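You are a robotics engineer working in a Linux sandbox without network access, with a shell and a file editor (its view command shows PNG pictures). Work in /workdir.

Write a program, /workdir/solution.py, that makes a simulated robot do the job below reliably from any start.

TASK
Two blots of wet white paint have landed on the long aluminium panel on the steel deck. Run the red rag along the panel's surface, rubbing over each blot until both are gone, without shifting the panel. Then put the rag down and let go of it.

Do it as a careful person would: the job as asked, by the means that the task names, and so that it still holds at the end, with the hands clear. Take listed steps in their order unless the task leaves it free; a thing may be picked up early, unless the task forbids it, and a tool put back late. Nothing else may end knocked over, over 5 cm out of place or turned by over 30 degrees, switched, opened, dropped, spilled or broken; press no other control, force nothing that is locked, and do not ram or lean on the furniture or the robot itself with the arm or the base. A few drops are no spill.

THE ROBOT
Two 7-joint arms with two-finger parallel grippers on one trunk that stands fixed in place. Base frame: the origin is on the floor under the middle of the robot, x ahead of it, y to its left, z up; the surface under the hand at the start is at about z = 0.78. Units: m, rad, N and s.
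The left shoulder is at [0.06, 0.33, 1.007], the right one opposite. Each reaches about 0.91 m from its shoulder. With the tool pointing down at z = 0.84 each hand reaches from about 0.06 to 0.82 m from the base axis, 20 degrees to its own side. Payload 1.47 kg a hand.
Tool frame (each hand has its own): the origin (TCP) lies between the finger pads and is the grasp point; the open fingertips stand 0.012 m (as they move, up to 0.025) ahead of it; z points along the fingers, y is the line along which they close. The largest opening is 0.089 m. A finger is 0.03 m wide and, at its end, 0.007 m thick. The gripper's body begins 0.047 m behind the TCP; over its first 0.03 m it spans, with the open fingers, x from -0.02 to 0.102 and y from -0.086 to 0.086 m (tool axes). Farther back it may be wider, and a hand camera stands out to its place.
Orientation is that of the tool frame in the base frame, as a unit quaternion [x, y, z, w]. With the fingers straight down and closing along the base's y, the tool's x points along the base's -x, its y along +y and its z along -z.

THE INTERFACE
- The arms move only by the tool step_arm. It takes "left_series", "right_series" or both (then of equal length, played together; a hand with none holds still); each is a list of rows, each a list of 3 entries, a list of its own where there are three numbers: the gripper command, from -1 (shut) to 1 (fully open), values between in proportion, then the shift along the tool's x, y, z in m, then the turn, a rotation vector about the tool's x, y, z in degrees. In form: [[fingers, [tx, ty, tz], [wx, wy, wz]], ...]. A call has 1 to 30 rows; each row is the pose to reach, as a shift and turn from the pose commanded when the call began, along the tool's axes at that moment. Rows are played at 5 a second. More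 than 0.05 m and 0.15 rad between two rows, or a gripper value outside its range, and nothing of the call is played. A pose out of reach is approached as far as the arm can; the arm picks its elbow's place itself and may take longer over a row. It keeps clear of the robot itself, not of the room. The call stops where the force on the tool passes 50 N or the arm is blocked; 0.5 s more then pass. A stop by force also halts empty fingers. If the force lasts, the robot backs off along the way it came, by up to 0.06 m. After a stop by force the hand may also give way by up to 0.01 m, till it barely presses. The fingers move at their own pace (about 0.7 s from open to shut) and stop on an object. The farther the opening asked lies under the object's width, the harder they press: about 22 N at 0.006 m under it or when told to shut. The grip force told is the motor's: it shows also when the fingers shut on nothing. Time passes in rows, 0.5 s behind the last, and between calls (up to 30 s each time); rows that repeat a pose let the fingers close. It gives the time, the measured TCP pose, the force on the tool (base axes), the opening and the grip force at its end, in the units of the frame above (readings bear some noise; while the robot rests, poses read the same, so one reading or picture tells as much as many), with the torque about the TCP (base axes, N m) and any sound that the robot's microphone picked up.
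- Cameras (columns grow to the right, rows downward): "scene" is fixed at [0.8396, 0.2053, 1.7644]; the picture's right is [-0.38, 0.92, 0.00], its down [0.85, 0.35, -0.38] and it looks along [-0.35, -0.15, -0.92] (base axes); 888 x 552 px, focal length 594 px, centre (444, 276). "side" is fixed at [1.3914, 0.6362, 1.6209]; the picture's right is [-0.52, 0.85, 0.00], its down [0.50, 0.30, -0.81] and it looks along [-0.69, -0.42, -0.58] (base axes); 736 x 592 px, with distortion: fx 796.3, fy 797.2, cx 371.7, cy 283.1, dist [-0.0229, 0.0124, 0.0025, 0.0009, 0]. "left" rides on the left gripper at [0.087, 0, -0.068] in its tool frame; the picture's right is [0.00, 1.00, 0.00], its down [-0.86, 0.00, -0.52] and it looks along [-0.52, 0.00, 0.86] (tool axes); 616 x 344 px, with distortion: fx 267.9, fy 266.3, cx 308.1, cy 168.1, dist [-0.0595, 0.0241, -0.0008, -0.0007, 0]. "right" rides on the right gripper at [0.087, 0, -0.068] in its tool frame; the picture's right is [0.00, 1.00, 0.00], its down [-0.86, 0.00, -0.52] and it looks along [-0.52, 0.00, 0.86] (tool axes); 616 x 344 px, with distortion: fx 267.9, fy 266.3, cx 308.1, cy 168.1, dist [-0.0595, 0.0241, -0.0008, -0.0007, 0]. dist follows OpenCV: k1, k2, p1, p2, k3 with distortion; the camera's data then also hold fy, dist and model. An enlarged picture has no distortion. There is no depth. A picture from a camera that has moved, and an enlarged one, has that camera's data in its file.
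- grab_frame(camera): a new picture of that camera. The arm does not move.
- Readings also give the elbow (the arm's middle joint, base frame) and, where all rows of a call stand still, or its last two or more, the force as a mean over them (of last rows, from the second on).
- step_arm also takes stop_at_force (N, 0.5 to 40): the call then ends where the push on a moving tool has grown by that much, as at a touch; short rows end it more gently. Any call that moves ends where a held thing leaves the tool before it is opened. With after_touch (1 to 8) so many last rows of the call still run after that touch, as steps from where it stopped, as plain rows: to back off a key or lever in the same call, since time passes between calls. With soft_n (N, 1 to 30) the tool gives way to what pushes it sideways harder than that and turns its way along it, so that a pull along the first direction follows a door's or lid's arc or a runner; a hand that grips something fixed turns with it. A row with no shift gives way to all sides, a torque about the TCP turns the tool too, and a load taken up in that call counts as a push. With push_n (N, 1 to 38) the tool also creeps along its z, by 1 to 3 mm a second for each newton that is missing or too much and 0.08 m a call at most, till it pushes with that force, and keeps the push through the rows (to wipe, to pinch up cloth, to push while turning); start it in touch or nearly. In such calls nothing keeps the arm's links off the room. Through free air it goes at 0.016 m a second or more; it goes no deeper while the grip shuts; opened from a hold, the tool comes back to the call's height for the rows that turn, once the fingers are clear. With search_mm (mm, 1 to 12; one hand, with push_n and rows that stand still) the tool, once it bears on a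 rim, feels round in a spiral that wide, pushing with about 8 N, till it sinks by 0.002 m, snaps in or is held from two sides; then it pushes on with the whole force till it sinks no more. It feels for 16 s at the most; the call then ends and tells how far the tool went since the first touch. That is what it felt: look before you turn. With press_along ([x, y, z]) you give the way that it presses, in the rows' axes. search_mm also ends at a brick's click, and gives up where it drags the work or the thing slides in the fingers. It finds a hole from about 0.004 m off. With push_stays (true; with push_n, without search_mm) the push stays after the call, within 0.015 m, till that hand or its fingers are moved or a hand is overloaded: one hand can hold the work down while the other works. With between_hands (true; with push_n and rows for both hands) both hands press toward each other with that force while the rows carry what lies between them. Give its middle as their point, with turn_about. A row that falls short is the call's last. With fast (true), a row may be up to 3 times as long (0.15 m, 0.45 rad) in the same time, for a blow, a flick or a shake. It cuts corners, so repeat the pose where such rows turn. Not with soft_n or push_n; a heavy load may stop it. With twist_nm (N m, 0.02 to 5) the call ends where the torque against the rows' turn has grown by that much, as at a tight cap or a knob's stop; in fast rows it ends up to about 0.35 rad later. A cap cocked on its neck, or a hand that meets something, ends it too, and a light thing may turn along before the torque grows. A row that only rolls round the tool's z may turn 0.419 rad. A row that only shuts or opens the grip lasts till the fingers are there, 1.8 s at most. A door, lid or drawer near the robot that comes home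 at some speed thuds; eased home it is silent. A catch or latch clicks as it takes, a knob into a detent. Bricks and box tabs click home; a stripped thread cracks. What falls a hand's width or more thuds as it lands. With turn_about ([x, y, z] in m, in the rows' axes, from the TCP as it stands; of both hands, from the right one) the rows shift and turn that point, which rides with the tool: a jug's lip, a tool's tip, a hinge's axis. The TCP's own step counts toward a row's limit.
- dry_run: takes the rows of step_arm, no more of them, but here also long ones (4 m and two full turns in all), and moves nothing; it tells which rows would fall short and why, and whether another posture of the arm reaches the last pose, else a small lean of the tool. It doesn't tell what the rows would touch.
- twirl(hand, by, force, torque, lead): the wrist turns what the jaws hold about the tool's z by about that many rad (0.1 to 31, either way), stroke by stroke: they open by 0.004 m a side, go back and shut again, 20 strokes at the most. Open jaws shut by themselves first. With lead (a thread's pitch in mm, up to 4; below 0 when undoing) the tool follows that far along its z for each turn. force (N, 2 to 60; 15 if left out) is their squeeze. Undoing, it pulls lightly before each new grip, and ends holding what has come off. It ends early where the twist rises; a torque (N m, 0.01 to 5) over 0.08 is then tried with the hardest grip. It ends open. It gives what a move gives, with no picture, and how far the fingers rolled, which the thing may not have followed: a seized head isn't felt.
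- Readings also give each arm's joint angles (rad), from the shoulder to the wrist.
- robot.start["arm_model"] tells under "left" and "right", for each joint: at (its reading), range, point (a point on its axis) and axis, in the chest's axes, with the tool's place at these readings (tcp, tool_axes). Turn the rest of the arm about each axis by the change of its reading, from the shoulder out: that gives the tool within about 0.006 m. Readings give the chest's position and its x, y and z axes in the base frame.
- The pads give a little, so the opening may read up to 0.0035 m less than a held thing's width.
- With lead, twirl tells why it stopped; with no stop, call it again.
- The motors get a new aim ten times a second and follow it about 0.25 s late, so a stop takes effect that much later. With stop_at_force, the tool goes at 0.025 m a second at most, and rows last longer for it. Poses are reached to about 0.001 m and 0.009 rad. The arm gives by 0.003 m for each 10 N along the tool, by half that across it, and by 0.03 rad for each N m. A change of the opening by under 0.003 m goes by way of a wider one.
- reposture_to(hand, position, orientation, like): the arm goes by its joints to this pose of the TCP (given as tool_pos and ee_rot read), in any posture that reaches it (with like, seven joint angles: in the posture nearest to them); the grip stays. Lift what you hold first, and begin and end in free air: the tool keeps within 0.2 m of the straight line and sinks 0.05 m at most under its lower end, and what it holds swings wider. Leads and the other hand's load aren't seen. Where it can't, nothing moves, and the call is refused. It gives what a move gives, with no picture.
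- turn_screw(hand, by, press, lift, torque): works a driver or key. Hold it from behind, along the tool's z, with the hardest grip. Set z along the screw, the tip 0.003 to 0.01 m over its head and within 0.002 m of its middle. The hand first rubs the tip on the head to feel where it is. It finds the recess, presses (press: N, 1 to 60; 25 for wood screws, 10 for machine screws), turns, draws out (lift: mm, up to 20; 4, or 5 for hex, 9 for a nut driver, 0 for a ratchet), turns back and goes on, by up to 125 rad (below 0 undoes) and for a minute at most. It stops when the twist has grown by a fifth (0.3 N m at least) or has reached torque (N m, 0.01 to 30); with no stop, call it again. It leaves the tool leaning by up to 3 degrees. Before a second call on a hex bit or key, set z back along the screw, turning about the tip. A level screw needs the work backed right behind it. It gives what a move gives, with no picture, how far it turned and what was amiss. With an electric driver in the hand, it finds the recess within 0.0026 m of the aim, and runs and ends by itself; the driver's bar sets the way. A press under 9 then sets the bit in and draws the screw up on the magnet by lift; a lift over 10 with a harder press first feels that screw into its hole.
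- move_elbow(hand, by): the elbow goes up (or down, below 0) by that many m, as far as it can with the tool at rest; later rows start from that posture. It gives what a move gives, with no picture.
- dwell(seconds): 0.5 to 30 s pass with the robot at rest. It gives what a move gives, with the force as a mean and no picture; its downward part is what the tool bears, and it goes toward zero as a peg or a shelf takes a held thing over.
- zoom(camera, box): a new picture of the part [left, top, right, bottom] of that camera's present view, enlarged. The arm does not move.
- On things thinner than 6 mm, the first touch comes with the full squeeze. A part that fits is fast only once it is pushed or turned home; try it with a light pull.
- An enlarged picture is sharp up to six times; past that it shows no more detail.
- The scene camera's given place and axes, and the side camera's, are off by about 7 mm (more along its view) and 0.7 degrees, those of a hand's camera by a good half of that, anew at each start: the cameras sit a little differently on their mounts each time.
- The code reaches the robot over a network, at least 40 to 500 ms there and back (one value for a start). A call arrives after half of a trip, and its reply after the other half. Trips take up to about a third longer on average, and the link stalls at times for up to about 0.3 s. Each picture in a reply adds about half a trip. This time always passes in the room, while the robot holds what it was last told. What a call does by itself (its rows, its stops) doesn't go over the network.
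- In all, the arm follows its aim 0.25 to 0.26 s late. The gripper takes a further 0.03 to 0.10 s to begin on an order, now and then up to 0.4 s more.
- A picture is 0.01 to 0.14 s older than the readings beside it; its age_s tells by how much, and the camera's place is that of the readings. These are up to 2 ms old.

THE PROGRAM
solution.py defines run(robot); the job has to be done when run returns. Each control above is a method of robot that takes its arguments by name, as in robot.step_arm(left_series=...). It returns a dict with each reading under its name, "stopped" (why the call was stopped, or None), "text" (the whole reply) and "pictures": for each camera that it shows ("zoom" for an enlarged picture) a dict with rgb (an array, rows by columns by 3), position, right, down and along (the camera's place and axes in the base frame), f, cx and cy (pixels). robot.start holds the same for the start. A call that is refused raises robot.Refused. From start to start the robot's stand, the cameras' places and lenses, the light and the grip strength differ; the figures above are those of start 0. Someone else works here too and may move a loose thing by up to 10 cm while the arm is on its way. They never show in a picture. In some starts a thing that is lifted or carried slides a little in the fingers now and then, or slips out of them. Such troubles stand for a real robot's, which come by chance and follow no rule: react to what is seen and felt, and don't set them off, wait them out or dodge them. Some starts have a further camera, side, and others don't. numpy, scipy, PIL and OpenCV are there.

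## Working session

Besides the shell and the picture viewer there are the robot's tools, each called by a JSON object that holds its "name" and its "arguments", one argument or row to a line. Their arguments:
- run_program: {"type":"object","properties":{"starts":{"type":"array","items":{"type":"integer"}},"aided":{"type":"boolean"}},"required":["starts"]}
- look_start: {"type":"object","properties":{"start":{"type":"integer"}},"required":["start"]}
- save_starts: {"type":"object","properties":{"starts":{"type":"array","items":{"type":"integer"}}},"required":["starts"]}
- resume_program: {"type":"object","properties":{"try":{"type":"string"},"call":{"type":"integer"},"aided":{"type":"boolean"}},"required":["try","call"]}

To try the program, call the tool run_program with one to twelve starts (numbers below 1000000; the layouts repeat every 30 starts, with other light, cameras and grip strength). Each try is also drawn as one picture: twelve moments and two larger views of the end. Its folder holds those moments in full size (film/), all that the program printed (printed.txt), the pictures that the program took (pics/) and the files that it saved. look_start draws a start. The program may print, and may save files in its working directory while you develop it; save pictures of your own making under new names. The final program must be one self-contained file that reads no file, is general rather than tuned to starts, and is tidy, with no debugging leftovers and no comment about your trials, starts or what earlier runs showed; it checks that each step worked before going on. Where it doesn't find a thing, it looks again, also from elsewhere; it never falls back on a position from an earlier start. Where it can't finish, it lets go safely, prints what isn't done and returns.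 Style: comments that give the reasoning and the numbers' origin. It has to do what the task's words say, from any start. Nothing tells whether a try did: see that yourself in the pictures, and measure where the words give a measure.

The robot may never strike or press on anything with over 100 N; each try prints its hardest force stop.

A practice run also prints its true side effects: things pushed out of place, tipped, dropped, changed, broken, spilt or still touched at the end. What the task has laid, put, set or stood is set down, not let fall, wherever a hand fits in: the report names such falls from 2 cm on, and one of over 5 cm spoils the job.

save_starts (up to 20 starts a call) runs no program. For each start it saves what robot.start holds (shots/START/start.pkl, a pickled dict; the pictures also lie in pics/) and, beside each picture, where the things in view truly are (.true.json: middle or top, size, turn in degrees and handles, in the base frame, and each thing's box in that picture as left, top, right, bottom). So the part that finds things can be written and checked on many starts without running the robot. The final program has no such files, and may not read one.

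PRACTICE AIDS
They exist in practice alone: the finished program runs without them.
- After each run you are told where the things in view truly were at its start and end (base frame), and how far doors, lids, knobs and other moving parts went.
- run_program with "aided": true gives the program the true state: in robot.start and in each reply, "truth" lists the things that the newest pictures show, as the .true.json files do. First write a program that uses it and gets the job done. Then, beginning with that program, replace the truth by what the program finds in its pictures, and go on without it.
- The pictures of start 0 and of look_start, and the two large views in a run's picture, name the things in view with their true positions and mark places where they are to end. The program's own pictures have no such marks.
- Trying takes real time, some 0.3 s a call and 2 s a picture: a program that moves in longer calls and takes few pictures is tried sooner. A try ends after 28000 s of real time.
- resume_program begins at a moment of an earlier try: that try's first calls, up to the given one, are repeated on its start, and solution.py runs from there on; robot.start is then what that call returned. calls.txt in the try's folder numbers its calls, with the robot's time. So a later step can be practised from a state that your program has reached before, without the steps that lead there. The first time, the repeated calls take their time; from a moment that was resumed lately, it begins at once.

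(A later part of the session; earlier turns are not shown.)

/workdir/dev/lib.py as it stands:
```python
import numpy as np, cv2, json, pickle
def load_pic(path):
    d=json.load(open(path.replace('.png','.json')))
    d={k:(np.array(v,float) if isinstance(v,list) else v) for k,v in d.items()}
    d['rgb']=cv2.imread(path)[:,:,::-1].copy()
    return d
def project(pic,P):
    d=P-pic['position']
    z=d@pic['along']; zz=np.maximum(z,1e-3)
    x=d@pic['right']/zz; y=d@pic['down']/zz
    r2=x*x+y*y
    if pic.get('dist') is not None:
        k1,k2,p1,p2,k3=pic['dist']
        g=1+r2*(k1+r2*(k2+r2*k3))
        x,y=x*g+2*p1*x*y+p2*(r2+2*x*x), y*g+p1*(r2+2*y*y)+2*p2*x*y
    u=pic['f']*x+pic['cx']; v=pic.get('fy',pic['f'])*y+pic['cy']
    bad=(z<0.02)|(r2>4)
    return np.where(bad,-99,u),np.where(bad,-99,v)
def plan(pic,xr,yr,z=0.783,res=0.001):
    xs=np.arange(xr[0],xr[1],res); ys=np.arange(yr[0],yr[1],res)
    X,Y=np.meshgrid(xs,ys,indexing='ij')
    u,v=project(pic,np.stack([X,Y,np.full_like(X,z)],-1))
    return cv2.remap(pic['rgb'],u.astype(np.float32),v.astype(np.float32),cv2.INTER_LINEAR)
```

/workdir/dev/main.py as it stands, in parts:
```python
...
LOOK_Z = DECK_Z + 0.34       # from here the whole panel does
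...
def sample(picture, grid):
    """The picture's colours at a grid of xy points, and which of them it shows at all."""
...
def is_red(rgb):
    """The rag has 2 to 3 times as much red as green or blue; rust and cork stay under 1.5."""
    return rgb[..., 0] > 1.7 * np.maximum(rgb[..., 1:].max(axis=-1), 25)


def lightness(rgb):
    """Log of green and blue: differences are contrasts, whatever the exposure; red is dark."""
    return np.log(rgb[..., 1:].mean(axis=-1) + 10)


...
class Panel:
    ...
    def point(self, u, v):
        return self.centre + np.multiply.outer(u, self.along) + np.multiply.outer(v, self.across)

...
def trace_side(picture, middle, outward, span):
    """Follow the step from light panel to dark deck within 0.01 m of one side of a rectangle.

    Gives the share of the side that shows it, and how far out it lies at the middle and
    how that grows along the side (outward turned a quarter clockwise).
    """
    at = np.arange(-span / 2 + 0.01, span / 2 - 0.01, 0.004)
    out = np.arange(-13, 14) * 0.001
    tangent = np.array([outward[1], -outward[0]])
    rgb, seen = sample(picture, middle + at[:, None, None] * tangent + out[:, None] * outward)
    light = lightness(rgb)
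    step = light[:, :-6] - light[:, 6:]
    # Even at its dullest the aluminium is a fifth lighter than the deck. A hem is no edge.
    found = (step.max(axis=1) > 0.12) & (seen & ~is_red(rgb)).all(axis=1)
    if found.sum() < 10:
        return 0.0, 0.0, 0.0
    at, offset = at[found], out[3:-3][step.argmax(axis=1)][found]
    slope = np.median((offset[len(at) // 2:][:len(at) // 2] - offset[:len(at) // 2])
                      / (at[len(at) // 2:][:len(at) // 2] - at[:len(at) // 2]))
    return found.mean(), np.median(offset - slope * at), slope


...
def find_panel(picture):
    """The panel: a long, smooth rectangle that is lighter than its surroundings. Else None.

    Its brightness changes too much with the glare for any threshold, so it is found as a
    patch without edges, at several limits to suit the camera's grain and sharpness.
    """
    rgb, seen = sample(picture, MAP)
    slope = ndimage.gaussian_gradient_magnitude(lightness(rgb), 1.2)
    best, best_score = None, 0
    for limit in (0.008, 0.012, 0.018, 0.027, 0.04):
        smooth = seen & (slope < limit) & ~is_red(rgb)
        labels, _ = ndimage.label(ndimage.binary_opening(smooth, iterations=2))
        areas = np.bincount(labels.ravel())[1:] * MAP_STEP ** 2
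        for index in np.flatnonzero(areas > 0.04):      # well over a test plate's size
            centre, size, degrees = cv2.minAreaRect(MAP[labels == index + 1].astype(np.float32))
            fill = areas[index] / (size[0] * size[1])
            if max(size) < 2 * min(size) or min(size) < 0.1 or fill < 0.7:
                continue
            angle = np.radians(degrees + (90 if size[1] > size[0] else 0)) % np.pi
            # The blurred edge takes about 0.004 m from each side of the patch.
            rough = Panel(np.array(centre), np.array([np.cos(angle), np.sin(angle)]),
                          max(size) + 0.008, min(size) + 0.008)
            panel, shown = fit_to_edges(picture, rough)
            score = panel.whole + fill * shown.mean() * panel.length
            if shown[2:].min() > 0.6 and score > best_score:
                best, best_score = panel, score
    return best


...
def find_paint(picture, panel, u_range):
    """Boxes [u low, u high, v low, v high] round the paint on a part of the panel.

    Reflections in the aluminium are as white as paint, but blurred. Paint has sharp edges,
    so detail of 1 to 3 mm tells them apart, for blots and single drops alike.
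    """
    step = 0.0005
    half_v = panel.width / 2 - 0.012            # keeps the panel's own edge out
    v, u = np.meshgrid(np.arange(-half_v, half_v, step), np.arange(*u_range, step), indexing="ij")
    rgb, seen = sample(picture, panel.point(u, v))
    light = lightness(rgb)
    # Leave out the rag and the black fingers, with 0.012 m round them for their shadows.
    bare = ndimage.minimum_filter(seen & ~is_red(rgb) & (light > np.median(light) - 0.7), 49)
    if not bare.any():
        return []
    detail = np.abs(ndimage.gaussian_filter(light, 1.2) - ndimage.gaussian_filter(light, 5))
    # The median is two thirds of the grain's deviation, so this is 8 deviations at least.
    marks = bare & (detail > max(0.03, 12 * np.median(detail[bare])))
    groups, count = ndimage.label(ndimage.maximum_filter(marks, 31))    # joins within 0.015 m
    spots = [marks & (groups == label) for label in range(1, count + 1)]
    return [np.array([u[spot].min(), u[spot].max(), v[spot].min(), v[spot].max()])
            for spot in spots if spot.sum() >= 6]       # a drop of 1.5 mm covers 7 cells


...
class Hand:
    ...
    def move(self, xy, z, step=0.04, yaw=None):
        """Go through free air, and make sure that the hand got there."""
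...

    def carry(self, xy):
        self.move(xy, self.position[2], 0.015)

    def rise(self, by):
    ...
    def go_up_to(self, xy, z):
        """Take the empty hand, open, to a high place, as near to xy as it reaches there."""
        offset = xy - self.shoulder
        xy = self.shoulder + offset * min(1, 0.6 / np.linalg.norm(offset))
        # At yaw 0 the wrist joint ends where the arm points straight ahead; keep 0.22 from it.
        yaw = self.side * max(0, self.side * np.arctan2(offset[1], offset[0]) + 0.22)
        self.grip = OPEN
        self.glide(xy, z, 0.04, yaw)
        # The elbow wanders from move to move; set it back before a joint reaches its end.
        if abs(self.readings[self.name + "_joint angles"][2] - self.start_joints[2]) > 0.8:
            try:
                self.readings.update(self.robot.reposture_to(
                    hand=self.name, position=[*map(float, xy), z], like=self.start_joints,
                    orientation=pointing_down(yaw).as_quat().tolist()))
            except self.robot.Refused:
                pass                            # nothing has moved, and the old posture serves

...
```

```bash
cd /workdir && sed -n 420,900p dev/main.py
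```

```text
        self.touch_down()
        self.let_go()


# ------------------------------------------------------------------------------ the job

class Job:
    def __init__(self, robot):
        self.robot = robot
        readings = dict(robot.start)
        # The yaws keep each wrist joint off its end at work; half a turn does so along the
        # whole panel. A parked hand is 0.2 m to the side of where the other one works.
        self.left = Hand(robot, "left", readings, work_yaw=0.4, parking=(0.40, 0.43))
        self.right = Hand(robot, "right", readings, work_yaw=-np.pi, parking=(0.42, -0.22))
        self.fixed_cameras = [name for name in ("scene", "side") if name in robot.start["pictures"]]
        self.panel = None
        self.full_length = 0
        self.rag = None
        self.undone = "the paint is not wiped off"

    def fixed_view(self, camera):
        return self.robot.grab_frame(camera=camera)["pictures"][camera]

    def views(self):
        """Pictures of the deck for a search: fixed cameras first, then hands sent to look."""
        for camera in self.fixed_cameras:
            yield self.fixed_view(camera)
        for hand, other in ((self.right, self.left), (self.left, self.right)):
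            other.park()
            for xy in ((0.42, 0.25), (0.42, 0.0), (0.55, 0.1), (0.42, 0.5)):
                hand.go_up_to(np.array(xy) * [1, hand.side], LOOK_Z)
                yield hand.look()
        self.left.park()

    # ---- the panel and the paint

    def view_panel(self, u):
        """Look at the panel from u. From 0.165 m short of it the fingers just clear its far
        edge, and the camera looks at a slant, past the glare of the lamps above."""
        self.left.park()
        self.right.go_up_to(self.panel.point(u, -0.165), LOOK_Z)
        return self.right.look()

    def measure_panel(self):
        """Measure the panel with the right hand's camera, which is the more exact.

        Looks from further places until both ends show. Tells whether it was seen at all.
        """
        finds = []
        for u in (0.1, 0.0, 0.2, -0.1):
            panel = find_panel(self.view_panel(u))
            if panel:
                finds.append(panel)
                if panel.whole:
                    break
        if not finds:
            return False
        self.panel = max(finds, key=lambda find: find.length)
        # The camera's error explains up to 0.02 m. If more is missing, the rag hides an end.
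        self.full_length = max(self.full_length, self.panel.length)
        if self.panel.length < self.full_length - 0.02:
            self.panel = self.panel.made_up_to(self.full_length)
        return True

    def locate_panel(self):
        if self.panel and self.measure_panel():
            return
        for picture in self.views():
            self.panel = find_panel(picture)
            if self.panel and self.measure_panel():
                return
        raise CannotGoOn("the panel is not to be seen")

    def paint_on(self, u_range, seen_from):
        """The paint on a part of the panel, from a picture enlarged to some 0.6 mm a pixel."""
        picture = self.view_panel(seen_from)
        sides = np.array([-1, 1, -1, 1]) * self.panel.width / 2
        col, row = project(picture, self.panel.point(np.repeat(u_range, 2), sides))
        height, width = picture["rgb"].shape[:2]
        box = [max(0, int(col.min()) - 4), max(0, int(row.min()) - 4),
               min(width, int(col.max()) + 5), min(height, int(row.max()) + 5)]
        enlarged = self.robot.zoom(camera="right", box=box)["pictures"]["zoom"]
        return find_paint(enlarged, self.panel, u_range)

    def survey(self, expected=0):
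        """Find the panel and all paint on it; where spots are missing, from a second side too.

        Each half is seen first from its left end, where the panel is dullest.
        """
        self.locate_panel()
        end = self.panel.length / 2 - 0.018     # keeps the panel's own edge out
        right_half, left_half = (-end, 0.02), (-0.02, end)
        spots = self.paint_on(right_half, 0.1) + self.paint_on(left_half, end)
        # A blot in the middle shows in both halves; places 0.06 m apart are different blots.
        middles = np.sort([spot[:2].mean() for spot in spots])
        if len(spots) - np.sum(np.diff(middles) < 0.06) < expected:
            spots += self.paint_on(left_half, 0.0) + self.paint_on(right_half, -0.2)
        self.right.park()                       # clears the fixed cameras' view of the rag
        return spots

    def panel_has_moved(self):
        """Whether the fixed camera shows the panel somewhere else than it was measured."""
        in_place, at_best = outline_fit(self.fixed_view("scene"), self.panel)
        # A shift along the panel loses its ends, a good tenth of the outline each; a turn
        # loses nearly all of it at any shift.
        return in_place < 0.88 * at_best or in_place < 0.5

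    def beside_panel(self, gap, spare=0):
        """A place on the deck, gap beyond the panel's left end, that the right hand reaches."""
        u, v = np.meshgrid(self.panel.length / 2 + gap - np.arange(0, 0.1, 0.005),
                           -np.arange(0, 0.1, 0.005), indexing="ij")
        places = self.panel.point(u.ravel(), v.ravel())
        return places[np.argmax(self.right.reaches(places, spare))]

    def handover_place(self):
        """Where the left hand leaves the rag for the right one.

        Open fingers there stay 0.03 m off the panel. The rag's middle trails some 0.03 m
        behind the pinch that drags it, so that much reach is kept to spare.
        """
        return self.beside_panel(0.07, spare=0.03)

    # ---- the rag

    def search_rag(self):
        for picture in self.views():
            self.rag = find_rag(picture)
            if self.rag is not None:
                return
        raise CannotGoOn("the rag is not to be seen")

    def pinch_place(self, hand):
        """Where this hand should pinch, and how much cloth lies round there. Else None.

        The place is at least 0.8 times as far from the hem as the best one for either hand.
        It keeps 0.045 m from the panel's edge, where a closing finger would shove the panel.
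        """
        depth = ndimage.distance_transform_edt(self.rag) * MAP_STEP
        depth *= self.left.reaches(MAP) | self.right.reaches(MAP)
        depth *= np.abs(self.panel.distance_outside(MAP)) > 0.045
        good = hand.reaches(MAP) & (depth >= max(0.8 * depth.max(), 0.01))
        if not good.any():
            return None
        best = np.argmin(np.linalg.norm(MAP[good] - self.handover_place(), axis=1))
        return MAP[good][best], depth[good][best]

    def pick_up(self, hand):
        """One try at the rag with this hand. Tells whether it now holds it."""
        (self.right if hand is self.left else self.left).park()
        hand.go_up_to(MAP[self.rag].mean(axis=0) - [0.12, 0], RAG_LOOK_Z)
        self.rag = find_rag(hand.look())
        place = None if self.rag is None else self.pinch_place(hand)
        if place is None:
            return False
        xy, depth = place
        self.rag = None                         # from here on it has to be looked for anew
        hand.grip = BITE
        hand.move(xy, HOVER_Z, yaw=hand.work_yaw)
        # Someone may have moved it meanwhile. The fingers hide what is over 0.06 m away.
        return rag_lies_at(hand.look(), xy, min(0.06, 0.6 * depth)) and hand.pinch()

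    def shift_rag(self, xy):
        """One try at bringing the rag to xy with the left hand."""
        try:
            if self.pick_up(self.left):
                self.left.set_down(xy)
        except Slipped:
            self.left.let_go()
        self.left.park()

    def take_rag(self):
        """Get the rag into the right hand."""
        for _ in range(GRASP_TRIES):
            if self.rag is None:
                self.search_rag()
            if self.pinch_place(self.right) is None:
                self.shift_rag(self.handover_place())
            elif self.pick_up(self.right):
                return
        raise CannotGoOn("the rag could not be picked up")

    # ---- wiping

    def stroke(self, u_from, u_to, v, step):
        hand = self.right
        hand.carry(self.panel.point(u_from, v))
        hand.touch_down()
        stopped = hand.glide(self.panel.point(u_to, v), hand.position[2], step, push_n=WIPE_PUSH)
        hand.rise(0.03)
        return stopped

    def wipe(self, strokes, watch_panel):
        """Take the rag, make the strokes and put it down beside the panel.

        After a slip the rag is taken up where it lies and the broken stroke is made again.
        Tells whether it wiped: not if the panel is no longer where the strokes were planned.
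        """
        for _ in range(SLIP_TRIES):
            try:
                self.take_rag()
                if watch_panel and self.panel_has_moved():
                    self.right.set_down(self.right.position[:2])
                    return False
                while strokes:
                    if self.stroke(*strokes[0]):
                        strokes.clear()         # something is in the way: look again first
                    del strokes[:1]
                self.right.set_down(self.beside_panel(0.13))    # half the rag's width
                return True
            except Slipped:
                self.right.let_go()
        raise CannotGoOn("the rag keeps slipping out of the fingers")

    def rag_is_on_panel(self):
        """Whether more than a corner (10 cm2) of the rag lies on the panel."""
        self.search_rag()
        covered = self.rag & (self.panel.distance_outside(MAP) < -0.01)
        return covered.sum() * MAP_STEP ** 2 > 0.001

    def do(self):
        spots = self.survey(expected=2)
        if not spots and not self.rag_is_on_panel():
            raise CannotGoOn("no paint is to be seen on the panel")
        wiped = True
        for _ in range(ROUNDS):
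            self.rag = None
            if spots:
                # The fixed camera's doubt costs a new survey, but not twice in a row.
                wiped = self.wipe(plan_strokes(self.panel, spots), watch_panel=wiped)
            else:
                self.search_rag()               # 0.17 m is half the rag's diagonal
                self.shift_rag(self.panel.point(self.panel.length / 2 + 0.17, 0))
            spots = self.survey()
            self.undone = ("some paint is still on the panel" if spots else
                           "the rag lies partly on the panel" if self.rag_is_on_panel() else None)
            if not self.undone:
                return
        raise CannotGoOn(f"{ROUNDS} rounds were not enough")

    def leave_safely(self):
        """Lower what a hand still holds till it rests, open, and lift both hands clear."""
        for hand in (self.left, self.right):
            holding, hand.holding = hand.holding, False
            try:
                if holding:
                    hand.glide(hand.position[:2], DECK_Z, 0.005, stop_at_force=TOUCH)
                if holding or hand.position[2] < HOVER_Z - 0.01:
                    hand.let_go()
            except (CannotGoOn, self.robot.Refused) as error:
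                print(f"The {hand.name} hand may not be clear: {error}")


def run(robot):
    job = Job(robot)
    try:
        job.do()
        print("Done: no paint is left to be seen, and the rag lies beside the panel.")
    except (CannotGoOn, robot.Refused) as error:
        job.leave_safely()
        print(f"Not done: {job.undone}, because {error}.")
```

```bash
cd /workdir && python3 - <<'EOF'
p='dev/main.py'
s=open(p).read()
def rep(a,b):
    global s
    assert s.count(a)==1,(a,s.count(a))
    s=s.replace(a,b)
rep("""    slope = np.median((offset[len(at) // 2:][:len(at) // 2] - offset[:len(at) // 2])
                      / (at[len(at) // 2:][:len(at) // 2] - at[:len(at) // 2]))
""","""    # Medians over pairs half a side apart: a few stray points don't bend the line.
    half = len(at) // 2
    first, second = slice(0, half), slice(half, 2 * half)
    slope = np.median((offset[second] - offset[first]) / (at[second] - at[first]))
""")
rep("""            if max(size) < 2 * min(size) or min(size) < 0.1 or fill < 0.7:
                continue
""","""            # Long, wider than a rail, and a rectangle but for what the rag or glare takes.
            if max(size) < 2 * min(size) or min(size) < 0.1 or fill < 0.7:
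                continue
""")
rep("""            score = panel.whole + fill""","""            # One with both ends beats any other; then the longest well-edged one wins.
            score = panel.whole + fill""")
rep("""    def carry(self, xy):
        self.move(""","""    def carry(self, xy):
        \"\"\"Move the rag at 0.075 m/s, slowly enough for it to trail without swinging.\"\"\"
        self.move(""")
rep("""        offset = xy - self.shoulder
        xy = self.shoulder""","""        offset = xy - self.shoulder             # at LOOK_Z the reach is only about 0.6 m
        xy = self.shoulder""")
open(p,'w').write(s)
EOF
cp dev/main.py solution.py && python3 -m py_compile solution.py && awk 'length>100' solution.py | wc -l && grep -n -i "fault\|debug\|import" solution.py; cat dev/judge.py
```

```text
0
11:from dataclasses import dataclass, replace
13:import cv2
14:import numpy as np
15:from scipy import ndimage
16:from scipy.spatial.transform import Rotation
"""Per run: panel shift between first and last fixed-camera picture, and a montage of the end state."""
import sys,glob,os,re
sys.path.insert(0,'dev')
import numpy as np, cv2
from main import *
from lib import load_pic
def edge_offsets(pic,P):
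    out=np.arange(-20,20.01,0.25)*0.001; res=[]
    for outward,size,span in ((P.along,P.length,P.width),(-P.along,P.length,P.width),(P.across,P.width,P.length),(-P.across,P.width,P.length)):
        at=np.arange(-span/2+0.015,span/2-0.015,0.003); t=np.array([outward[1],-outward[0]])
        rgb,seen=sample(pic,P.centre+outward*size/2+at[:,None,None]*t+out[:,None]*outward)
        L=ndimage.gaussian_filter1d(np.exp(lightness(rgb)),6,axis=1,order=1)
        ok=seen.all(1)&~is_red(rgb)[:,60:110].any(1)&(-L.min(1)>0.8)
        res.append(np.where(ok,out[L.argmin(1)],np.nan))
    return res
rows=[]
for d in sys.argv[1:]:
    sc=sorted(glob.glob(d+'/pics/*_scene.png')); zs=sorted(glob.glob(d+'/pics/*_zoom.png')); rs=sorted(glob.glob(d+'/pics/*_right.png'))
    a,b=load_pic(sc[0]),load_pic(sc[-1])
    P=None
    for f in rs[1:4]:
        P=P or find_panel(load_pic(f))
    Q=find_panel(b) ; P=Q if Q is not None and Q.whole else P
    txt=[]
    for name,x,y in zip(('left','right','far','near'),edge_offsets(a,P),edge_offsets(b,P)):
        dd=(y-x)*1000; dd=dd[np.isfinite(dd)]
        txt.append(f'{name} {np.median(dd):+.2f}mm(n={len(dd)})' if len(dd)>5 else f'{name} hidden')
    last=open(d+'/printed.txt').read().strip().split('\n')[-1]
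    print(os.path.basename(d),'| edges moved:',', '.join(txt),'| zooms',len(zs),'|',last[:60])
    ims=[]
    for f in zs[:1]+zs[-2:]+sc[-1:]:
        im=cv2.imread(f); im=cv2.resize(im,(480,int(480*im.shape[0]/im.shape[1])),interpolation=cv2.INTER_AREA)
        c=np.zeros((300,480,3),np.uint8); c[:min(300,im.shape[0])]=im[:300]
        cv2.putText(c,os.path.basename(d)[4:]+' '+os.path.basename(f)[:-4],(5,18),0,0.55,(0,255,255),2); ims.append(c)
    rows.append(np.hstack(ims))
cv2.imwrite('v.png',np.vstack(rows))
```

{"name": "run_program", "arguments": {
  "starts": [100,101,102,103]
}}

```text
start 100: the program ran to its end; ended at 371 s after 146 calls; force stops 0; side effects: none; picture: runs/013_start100/film.png
truly, at the start (base frame, m): rag middle [0.652, 0.178, 0.783]; aluminium sheet middle [0.57, -0.3, 0.781], turned 0.0 degrees; steel test plate middle [0.45, 0.35, 0.783], turned -87.0 degrees; near left strap middle [0.877, -0.116, 0.805], turned to 0.0 degrees (shut 0.0, open 50.0); near left strap nut middle [0.892, -0.093, 0.812], turned -90.0 degrees; steel test plate middle [0.45, 0.495, 0.783], turned -94.0 degrees; near right strap middle [0.887, -0.479, 0.805], turned to -0.0 degrees (shut 0.0, open 50.0); near right strap nut middle [0.906, -0.499, 0.812], turned -90.0 degrees
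truly, at the end (base frame, m): rag middle [0.555, 0.142, 0.796]; steel test plate middle [0.45, 0.495, 0.783], turned -94.0 degrees; steel test plate middle [0.45, 0.35, 0.783], turned -87.0 degrees; aluminium sheet middle [0.57, -0.3, 0.781], turned 0.0 degrees; scrap tin middle [0.45, 0.67, 0.802], turned -88.0 degrees; small offcut middle [0.411, 0.691, 0.787], turned -90.0 degrees; small offcut middle [0.493, 0.689, 0.787], turned 10.0 degrees; quench pot middle [0.61, 0.68, 0.835], turned -90.0 degrees
truly, parts that move: near left strap turns from 0 (shut) to 50 (open) degrees: 0 at the start, 0 to 0 on the way, 0 at the end; near right strap turns from 0 (shut) to 50 (open) degrees: -0 at the start, -0 to -0 on the way, -0 at the end
Done: no paint is left to be seen, and the rag lies beside the panel.

start 101: the program ran to its end; ended at 256 s after 120 calls; force stops 0; side effects: none; picture: runs/013_start101/film.png
truly, at the start (base frame, m): rag middle [0.702, 0.178, 0.783]; aluminium sheet middle [0.62, -0.3, 0.781], turned 0.0 degrees; steel test plate middle [0.5, 0.35, 0.783], turned -87.0 degrees; steel test plate middle [0.5, 0.495, 0.783], turned -94.0 degrees
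truly, at the end (base frame, m): rag middle [0.551, 0.154, 0.788]; steel test plate middle [0.5, 0.495, 0.783], turned -94.0 degrees; steel test plate middle [0.5, 0.35, 0.783], turned -87.0 degrees; aluminium sheet middle [0.62, -0.3, 0.781], turned 0.0 degrees; small offcut middle [0.501, 0.65, 0.787], turned -40.0 degrees; scrap tin middle [0.5, 0.67, 0.802], turned -88.0 degrees; small offcut middle [0.543, 0.689, 0.787], turned 10.0 degrees
truly, parts that move: near left strap turns from 0 (shut) to 50 (open) degrees: 0 at the start, 0 to 0 on the way, 0 at the end; degreaser spray bottle trigger turns from 0 (shut) to 20 (open) degrees: -0 at the start, -0 to -0 on the way, -0 at the end; near right strap turns from 0 (shut) to 50 (open) degrees: -0 at the start, -0 to -0 on the way, -0 at the end
Done: no paint is left to be seen, and the rag lies beside the panel.

start 102: the program ran to its end; ended at 332 s after 168 calls; force stops 0; side effects: none; picture: runs/013_start102/film.png
truly, at the start (base frame, m): rag middle [0.652, 0.228, 0.783]; steel test plate middle [0.45, 0.4, 0.783], turned -87.0 degrees; aluminium sheet middle [0.57, -0.25, 0.781], turned 0.0 degrees; steel test plate middle [0.45, 0.545, 0.783], turned -94.0 degrees
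truly, at the end (base frame, m): rag middle [0.477, 0.2, 0.797]; steel test plate middle [0.45, 0.4, 0.783], turned -87.0 degrees; steel test plate middle [0.45, 0.545, 0.783], turned -94.0 degrees; aluminium sheet middle [0.57, -0.25, 0.781], turned 0.0 degrees; small offcut middle [0.451, 0.7, 0.787], turned -40.0 degrees; scrap tin middle [0.45, 0.72, 0.802], turned -88.0 degrees
truly, parts that move: near left strap turns from 0 (shut) to 50 (open) degrees: 0 at the start, 0 to 0 on the way, 0 at the end; degreaser spray bottle trigger turns from 0 (shut) to 20 (open) degrees: -0 at the start, -0 to -0 on the way, -0 at the end; near right strap turns from 0 (shut) to 50 (open) degrees: -0 at the start, -0 to -0 on the way, -0 at the end
Done: no paint is left to be seen, and the rag lies beside the panel.

start 103: the program ran to its end; ended at 242 s after 121 calls; force stops 0; side effects: none; picture: runs/013_start103/film.png
truly, at the start (base frame, m): rag middle [0.652, 0.128, 0.783]; steel test plate middle [0.45, 0.3, 0.783], turned -87.0 degrees; steel test plate middle [0.45, 0.445, 0.783], turned -94.0 degrees; aluminium sheet middle [0.57, -0.35, 0.781], turned 0.0 degrees; degreaser spray bottle middle [0.92, 0.3, 0.892], turned -120.0 degrees; degreaser spray bottle trigger middle [0.935, 0.326, 0.96], turned to -0.0 degrees (shut 0.0, open 20.0); small offcut middle [0.451, 0.6, 0.787], turned -40.0 degrees; quench pot middle [0.61, 0.63, 0.835], turned -90.0 degrees; right cup stand middle [0.77, 0.57, 0.797], turned -90.0 degrees; fan switch middle [0.904, 0.479, 0.856], turned to -25.0 degrees (shut -25.0, open 25.0); scrap tin middle [0.45, 0.62, 0.802], turned -88.0 degrees
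truly, at the end (base frame, m): rag middle [0.572, 0.117, 0.791]; steel test plate middle [0.45, 0.445, 0.783], turned -94.0 degrees; steel test plate middle [0.45, 0.3, 0.783], turned -87.0 degrees; small offcut middle [0.451, 0.6, 0.787], turned -40.0 degrees; scrap tin middle [0.45, 0.62, 0.802], turned -88.0 degrees; aluminium sheet middle [0.57, -0.35, 0.781], turned 0.0 degrees; small offcut middle [0.411, 0.641, 0.787], turned -90.0 degrees; small offcut middle [0.493, 0.639, 0.787], turned 10.0 degrees; quench pot middle [0.61, 0.63, 0.835], turned -90.0 degrees
truly, parts that move: degreaser spray bottle trigger turns from 0 (shut) to 20 (open) degrees: -0 at the start, -0 to -0 on the way, -0 at the end; fan switch turns from -25 (shut) to 25 (open) degrees: -25 at the start, -25 to -25 on the way, -25 at the end; near left strap turns from 0 (shut) to 50 (open) degrees: 0 at the start, 0 to 0 on the way, 0 at the end; near right strap turns from 0 (shut) to 50 (open) degrees: -0 at the start, -0 to -0 on the way, -0 at the end
Done: no paint is left to be seen, and the rag lies beside the panel.
```

```bash
cd /workdir && python3 dev/judge.py runs/013*
```

```text
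013_start100 | edges moved: left +0.00mm(n=13), right hidden, far +0.00mm(n=129), near +0.00mm(n=110) | zooms 6 | Done: no paint is left to be seen, and the rag lies beside t
013_start101 | edges moved: left +0.00mm(n=54), right +0.00mm(n=54), far +0.00mm(n=214), near +0.00mm(n=165) | zooms 6 | Done: no paint is left to be seen, and the rag lies beside t
013_start102 | edges moved: left +0.00mm(n=54), right +0.00mm(n=13), far +0.00mm(n=210), near +0.00mm(n=214) | zooms 8 | Done: no paint is left to be seen, and the rag lies beside t
013_start103 | edges moved: left +0.00mm(n=54), right +0.00mm(n=54), far +0.00mm(n=216), near +0.00mm(n=216) | zooms 6 | Done: no paint is left to be seen, and the rag lies beside t
```

View /workdir/v.png

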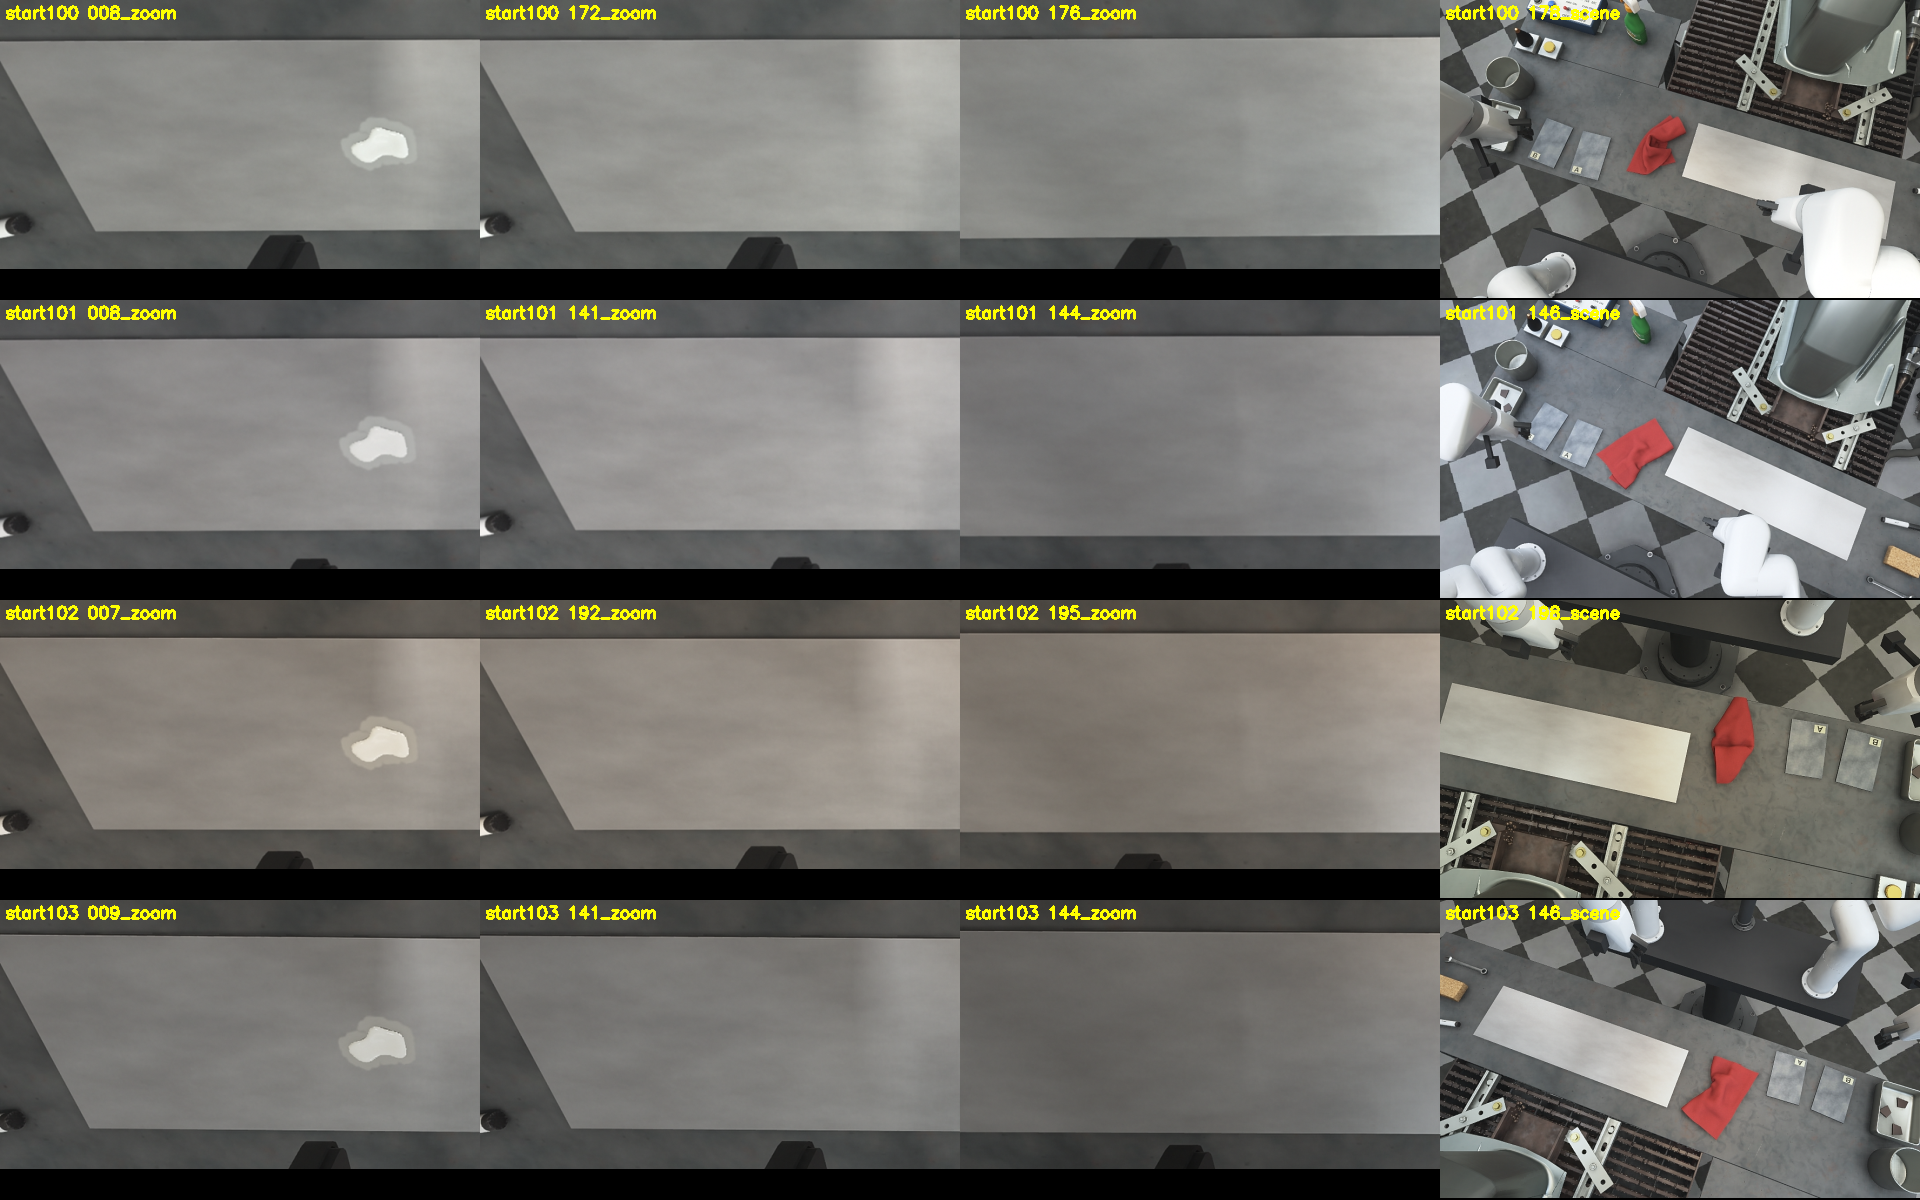

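```bash
cd /workdir && cut -c1-170 runs/013_start100/calls.txt | head -160
```

```text
1 0.2 s grab_frame
2 2.9 s step_arm
3 5.2 s step_arm
4 5.6 s grab_frame
5 7.1 s step_arm
6 7.5 s grab_frame
7 8.1 s zoom
8 11.2 s step_arm
9 11.6 s grab_frame
10 12.2 s zoom
11 15.2 s step_arm
12 15.7 s grab_frame
13 18.6 s step_arm
14 19.1 s grab_frame
15 22.0 s step_arm
16 22.5 s grab_frame
17 24.6 s step_arm
18 27.3 s step_arm
19 39.8 s step_arm
20 42.4 s step_arm
21 44.6 s step_arm
22 47.5 s step_arm
23 48.8 s step_arm
24 50.7 s step_arm
25 53.8 s step_arm
26 54.2 s grab_frame
27 58.0 s step_arm
28 58.4 s grab_frame
29 63.9 s step_arm
30 65.5 s step_arm
31 65.8 s grab_frame
32 67.8 s step_arm
33 70.5 s step_arm
34 74.0 s step_arm
35 75.7 s step_arm
36 76.2 s grab_frame
37 79.5 s step_arm
38 82.0 s step_arm
39 87.3 s step_arm
40 92.6 s step_arm
41 98.0 s step_arm
42 100.1 s step_arm
43 101.6 s step_arm
44 103.3 s step_arm
45 105.8 s step_arm
46 111.2 s step_arm
47 116.6 s step_arm
48 119.5 s step_arm
49 121.0 s step_arm
50 122.7 s step_arm
51 125.2 s step_arm
52 130.5 s step_arm
53 135.9 s step_arm
54 138.8 s step_arm
55 140.3 s step_arm
56 142.0 s step_arm
57 144.3 s step_arm
58 149.6 s step_arm
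59 155.0 s step_arm
60 157.9 s step_arm
61 159.4 s step_arm
62 163.3 s step_arm
63 165.9 s step_arm
64 167.7 s step_arm
65 169.8 s step_arm
66 175.1 s step_arm
67 176.6 s step_arm
68 177.0 s grab_frame
69 178.4 s step_arm
70 178.9 s grab_frame
71 179.4 s zoom
72 182.6 s step_arm
73 183.0 s grab_frame
74 183.7 s zoom
75 186.8 s step_arm
76 187.2 s grab_frame
77 190.2 s step_arm
78 190.7 s grab_frame
79 197.0 s step_arm
80 198.7 s step_arm
81 199.1 s grab_frame
82 200.9 s step_arm
83 203.5 s step_arm
84 207.4 s step_arm
85 209.1 s step_arm
86 209.5 s grab_frame
87 214.9 s step_arm
88 217.5 s step_arm
89 222.9 s step_arm
90 228.2 s step_arm
91 233.6 s step_arm
92 234.9 s step_arm
93 236.4 s step_arm
94 238.2 s step_arm
95 240.8 s step_arm
96 246.1 s step_arm
97 251.4 s step_arm
98 253.7 s step_arm
99 255.2 s step_arm
100 257.0 s step_arm
101 259.4 s step_arm
102 264.8 s step_arm
103 270.1 s step_arm
104 272.4 s step_arm
105 274.1 s step_arm
106 275.8 s step_arm
107 278.2 s step_arm
108 283.5 s step_arm
109 288.8 s step_arm
110 291.1 s step_arm
111 292.6 s step_arm
112 296.3 s step_arm
113 298.7 s step_arm
114 304.0 s step_arm
115 305.1 s step_arm
116 306.6 s step_arm
117 308.4 s step_arm
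118 310.8 s step_arm
119 315.1 s step_arm
120 316.6 s step_arm
121 318.2 s step_arm
122 320.6 s step_arm
123 324.9 s step_arm
124 326.4 s step_arm
125 328.1 s step_arm
126 330.5 s step_arm
127 334.8 s step_arm
128 336.3 s step_arm
129 341.6 s step_arm
130 346.4 s step_arm
131 348.9 s step_arm
132 350.2 s step_arm
133 352.1 s step_arm
134 357.6 s step_arm
135 359.1 s step_arm
136 360.2 s reposture_to
137 360.6 s grab_frame
138 362.1 s step_arm
139 363.3 s reposture_to
140 363.6 s grab_frame
141 364.2 s zoom
142 366.6 s step_arm
143 367.0 s grab_frame
144 367.5 s zoom
145 369.9 s step_arm
146 370.3 s grab_frame
```

```bash
cd /workdir && python3 dev/t6.py runs/013_start100 runs/013_start102
```

```text
013_start100 008_zoom.png [[-84, -23, -29, 27]]
013_start100 012_zoom.png [[146, 215, -26, 27], [-20, -15, -16, 17]]
013_start100 092_zoom.png [[-216, -211, -37, -24], [-182, -179, 34, 37]]
013_start100 095_zoom.png [[57, 60, -54, -51]]
013_start100 172_zoom.png []
013_start100 176_zoom.png []
013_start102 007_zoom.png [[-85, -24, -28, 26]]
013_start102 011_zoom.png [[146, 212, -29, 26], [-20, -16, -16, 15]]
013_start102 090_zoom.png []
013_start102 093_zoom.png [[38, 44, 37, 43]]
013_start102 147_zoom.png []
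013_start102 150_zoom.png [[316, 317, -25, -14], [317, 317, 3, 17]]
013_start102 192_zoom.png []
013_start102 195_zoom.png []
```

View /workdir/v.png

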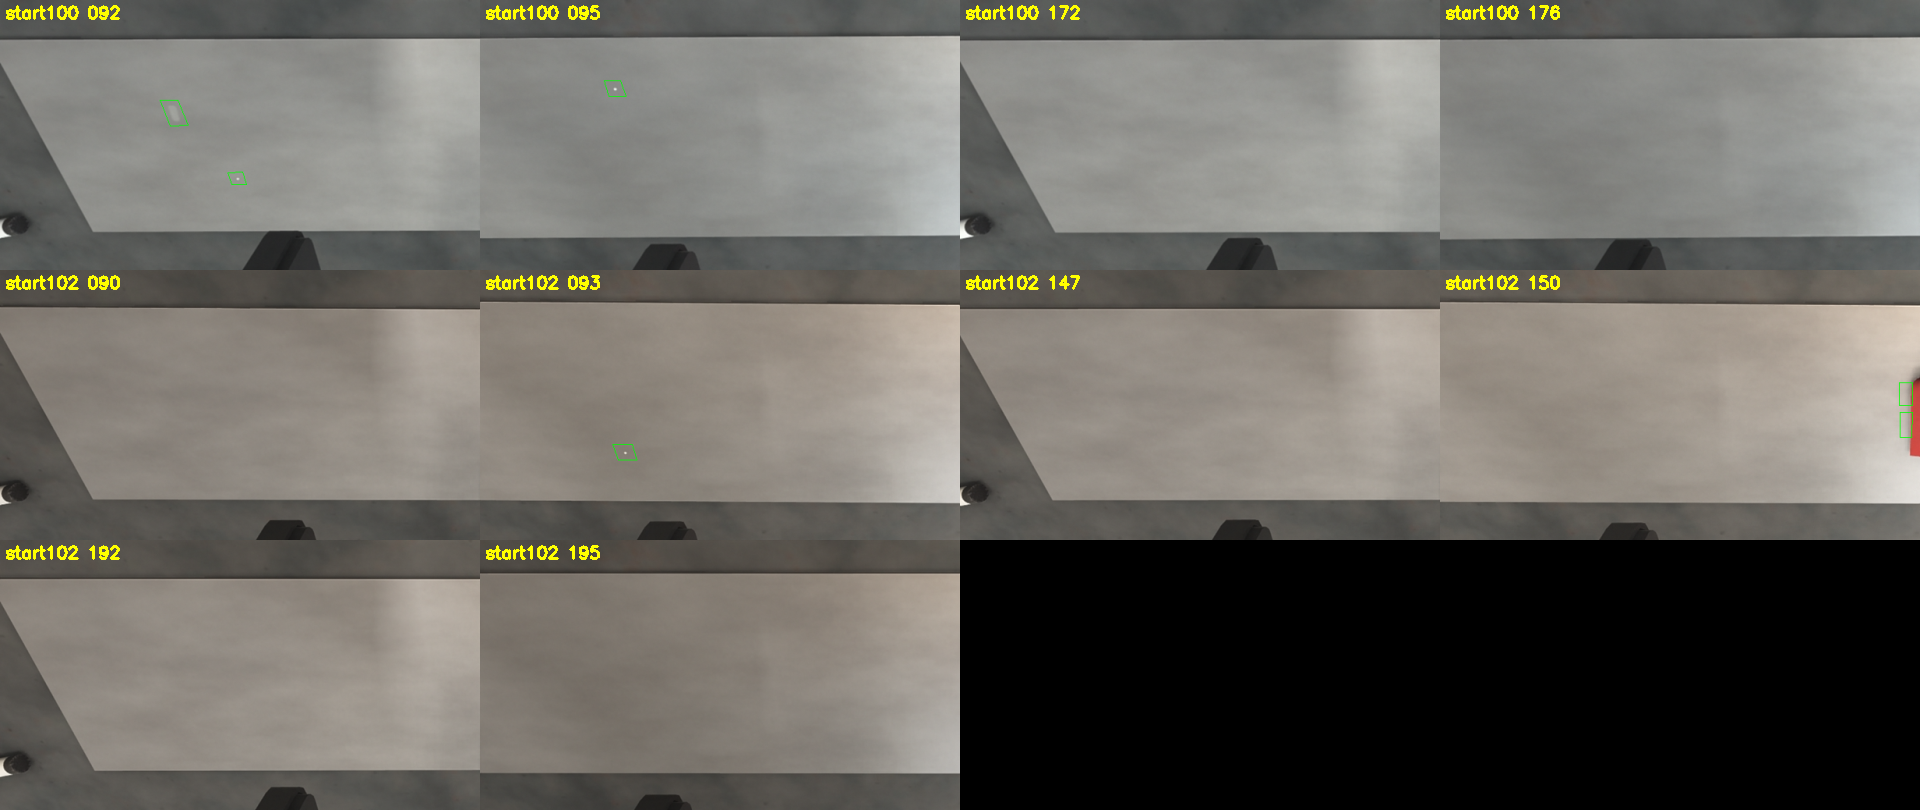

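```bash
cd /workdir && python3 - <<'EOF'
import cv2,numpy as np
im=cv2.imread('runs/013_start102/pics/150_zoom.png'); print(im.shape)
h,w=im.shape[:2]
c=im[int(h*.25):int(h*.85),int(w*.8):]
c=cv2.resize(c,None,fx=3,fy=3,interpolation=cv2.INTER_CUBIC)
import glob
sc=[f for f in sorted(glob.glob('runs/013_start102/pics/*_scene.png')) if int(f.split('/')[-1][:3])>=150][0]
s=cv2.imread(sc); print(sc)
H=max(c.shape[0],s.shape[0]); o=np.zeros((H,c.shape[1]+s.shape[1],3),np.uint8)
o[:c.shape[0],:c.shape[1]]=c; o[:s.shape[0],c.shape[1]:]=s
cv2.imwrite('v.png',o)
EOF
cat dev/t6.py; ls runs
```

```text
(346, 616, 3)
runs/013_start102/pics/153_scene.png
"""All zooms of each run with the paint boxes that the program would find."""
import sys,glob,os
sys.path.insert(0,'dev')
from main import *
from lib import load_pic
rows=[]
for d in sys.argv[1:]:
    files=sorted(glob.glob(d+'/pics/*.png')); P=None; ims=[]; k=0
    for f in files:
        if f.endswith('_right.png') and not os.path.basename(f).startswith('000'):
            p=load_pic(f)
            if p['position'][2]>1.17:
                Q=find_panel(p)
                if Q is not None and Q.whole: P=Q
        if f.endswith('_zoom.png'):
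            z=load_pic(f); end=P.length/2-0.018
            ur=(-end,0.02) if k%2==0 else (-0.02,end); k+=1
            spots=find_paint(z,P,ur)
            print(d[5:],os.path.basename(f),np.round(np.array(spots)*1000).astype(int).tolist())
            if k<=2: continue
            im=z['rgb'][:,:,::-1].copy()
            for s in spots:
                c,r=project(z,P.point(s[[0,1,1,0]]+np.array([-1,1,1,-1])*0.005,s[[2,2,3,3]]+np.array([-1,-1,1,1])*0.005))
                cv2.polylines(im,[np.stack([c,r],1).astype(np.int32)],True,(0,255,0),1)
            im=cv2.resize(im,(480,270),interpolation=cv2.INTER_AREA)
            cv2.putText(im,d[9:]+' '+os.path.basename(f)[:3],(5,18),0,0.55,(0,255,255),2); ims.append(im)
    while len(ims)%4: ims.append(np.zeros((270,480,3),np.uint8))
    rows+=[np.hstack(ims[i:i+4]) for i in range(0,len(ims),4)]
cv2.imwrite('v.png',np.vstack(rows))
002_start0
003_start0
004_start0
005_start0
006_start0
007_start2
007_start3
007_start5
007_start8
008_start0
009_start20
009_start21
009_start22
009_start23
010_start1
010_start10
010_start4
010_start7
011_start24
011_start25
011_start4
011_start6
012_start26
012_start27
012_start28
012_start29
012_start4
012_start6
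013_start100
013_start101
013_start102
013_start103
```

View /workdir/v.png

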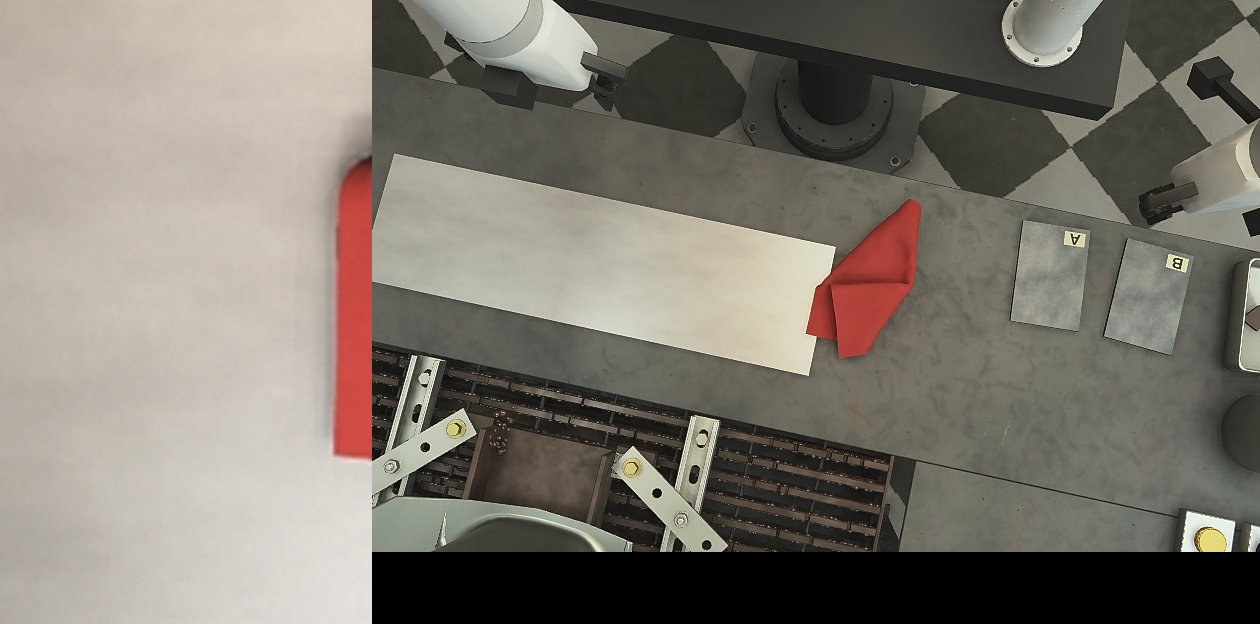

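```bash
cd /workdir && cp dev/main.py dev/main_013.py && python3 - <<'EOF'
p='dev/main.py'
s=open(p).read()
a=s[s.index("    step = 0.0005\n    half_v"):s.index("    if not bare.any():")]
b='''    step, rim = 0.0005, 24                      # the rim is 0.012 m wide
    v, u = np.meshgrid(np.arange(-panel.width / 2, panel.width / 2, step),
                       np.arange(u_range[0] - rim * step, u_range[1] + rim * step, step),
                       indexing="ij")
    rgb, seen = sample(picture, panel.point(u, v))
    # Leave out the rag and the black fingers, with a rim round them for their shadows.
    near_rag = ndimage.maximum_filter(is_red(rgb), 2 * rim + 1)
    # The grid's own rim holds the panel's edge; it only served to find a rag lying there.
    u, v, rgb, seen, near_rag = (grid[rim:-rim, rim:-rim] for grid in (u, v, rgb, seen, near_rag))
    light = lightness(rgb)
    bare = ~near_rag & ndimage.minimum_filter(seen & (light > np.median(light) - 0.7), 2 * rim + 1)
'''
s=s.replace(a,b)
open(p,'w').write(s)
EOF
awk 'length>100' dev/main.py | wc -l
cat > dev/t7.py <<'EOF'
import sys,glob,os
sys.path.insert(0,'dev')
import numpy as np
import main as new, main_013 as old
from lib import load_pic
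n=diff=0
for d in sys.argv[1:]:
    files=sorted(glob.glob(d+'/pics/*.png')); P=None; k=0
    for f in files:
        if f.endswith('_right.png') and not os.path.basename(f).startswith('000'):
            p=load_pic(f)
            if p['position'][2]>1.17:
                Q=new.find_panel(p)
                if Q is not None and Q.whole: P=Q
        if f.endswith('_zoom.png') and P is not None:
            z=load_pic(f); end=P.length/2-0.018
            ur=(-end,0.02) if k%2==0 else (-0.02,end); k+=1
            a=np.round(np.array(old.find_paint(z,P,ur))*1000).astype(int).tolist()
            b=np.round(np.array(new.find_paint(z,P,ur))*1000).astype(int).tolist()
            n+=1
            if a!=b: diff+=1; print(d,os.path.basename(f),a,'->',b)
print(n,'zooms',diff,'differ')
EOF
python3 dev/t7.py runs/008* runs/009* runs/01*
```

```text
0
runs/013_start102 150_zoom.png [[316, 317, -25, -14], [317, 317, 3, 17]] -> []
128 zooms 1 differ
```

```bash
cd /workdir && cp dev/main.py solution.py && python3 -m py_compile solution.py && md5sum solution.py
```

```text
93f02e7652eaea12e30180a045fbba83  solution.py
```

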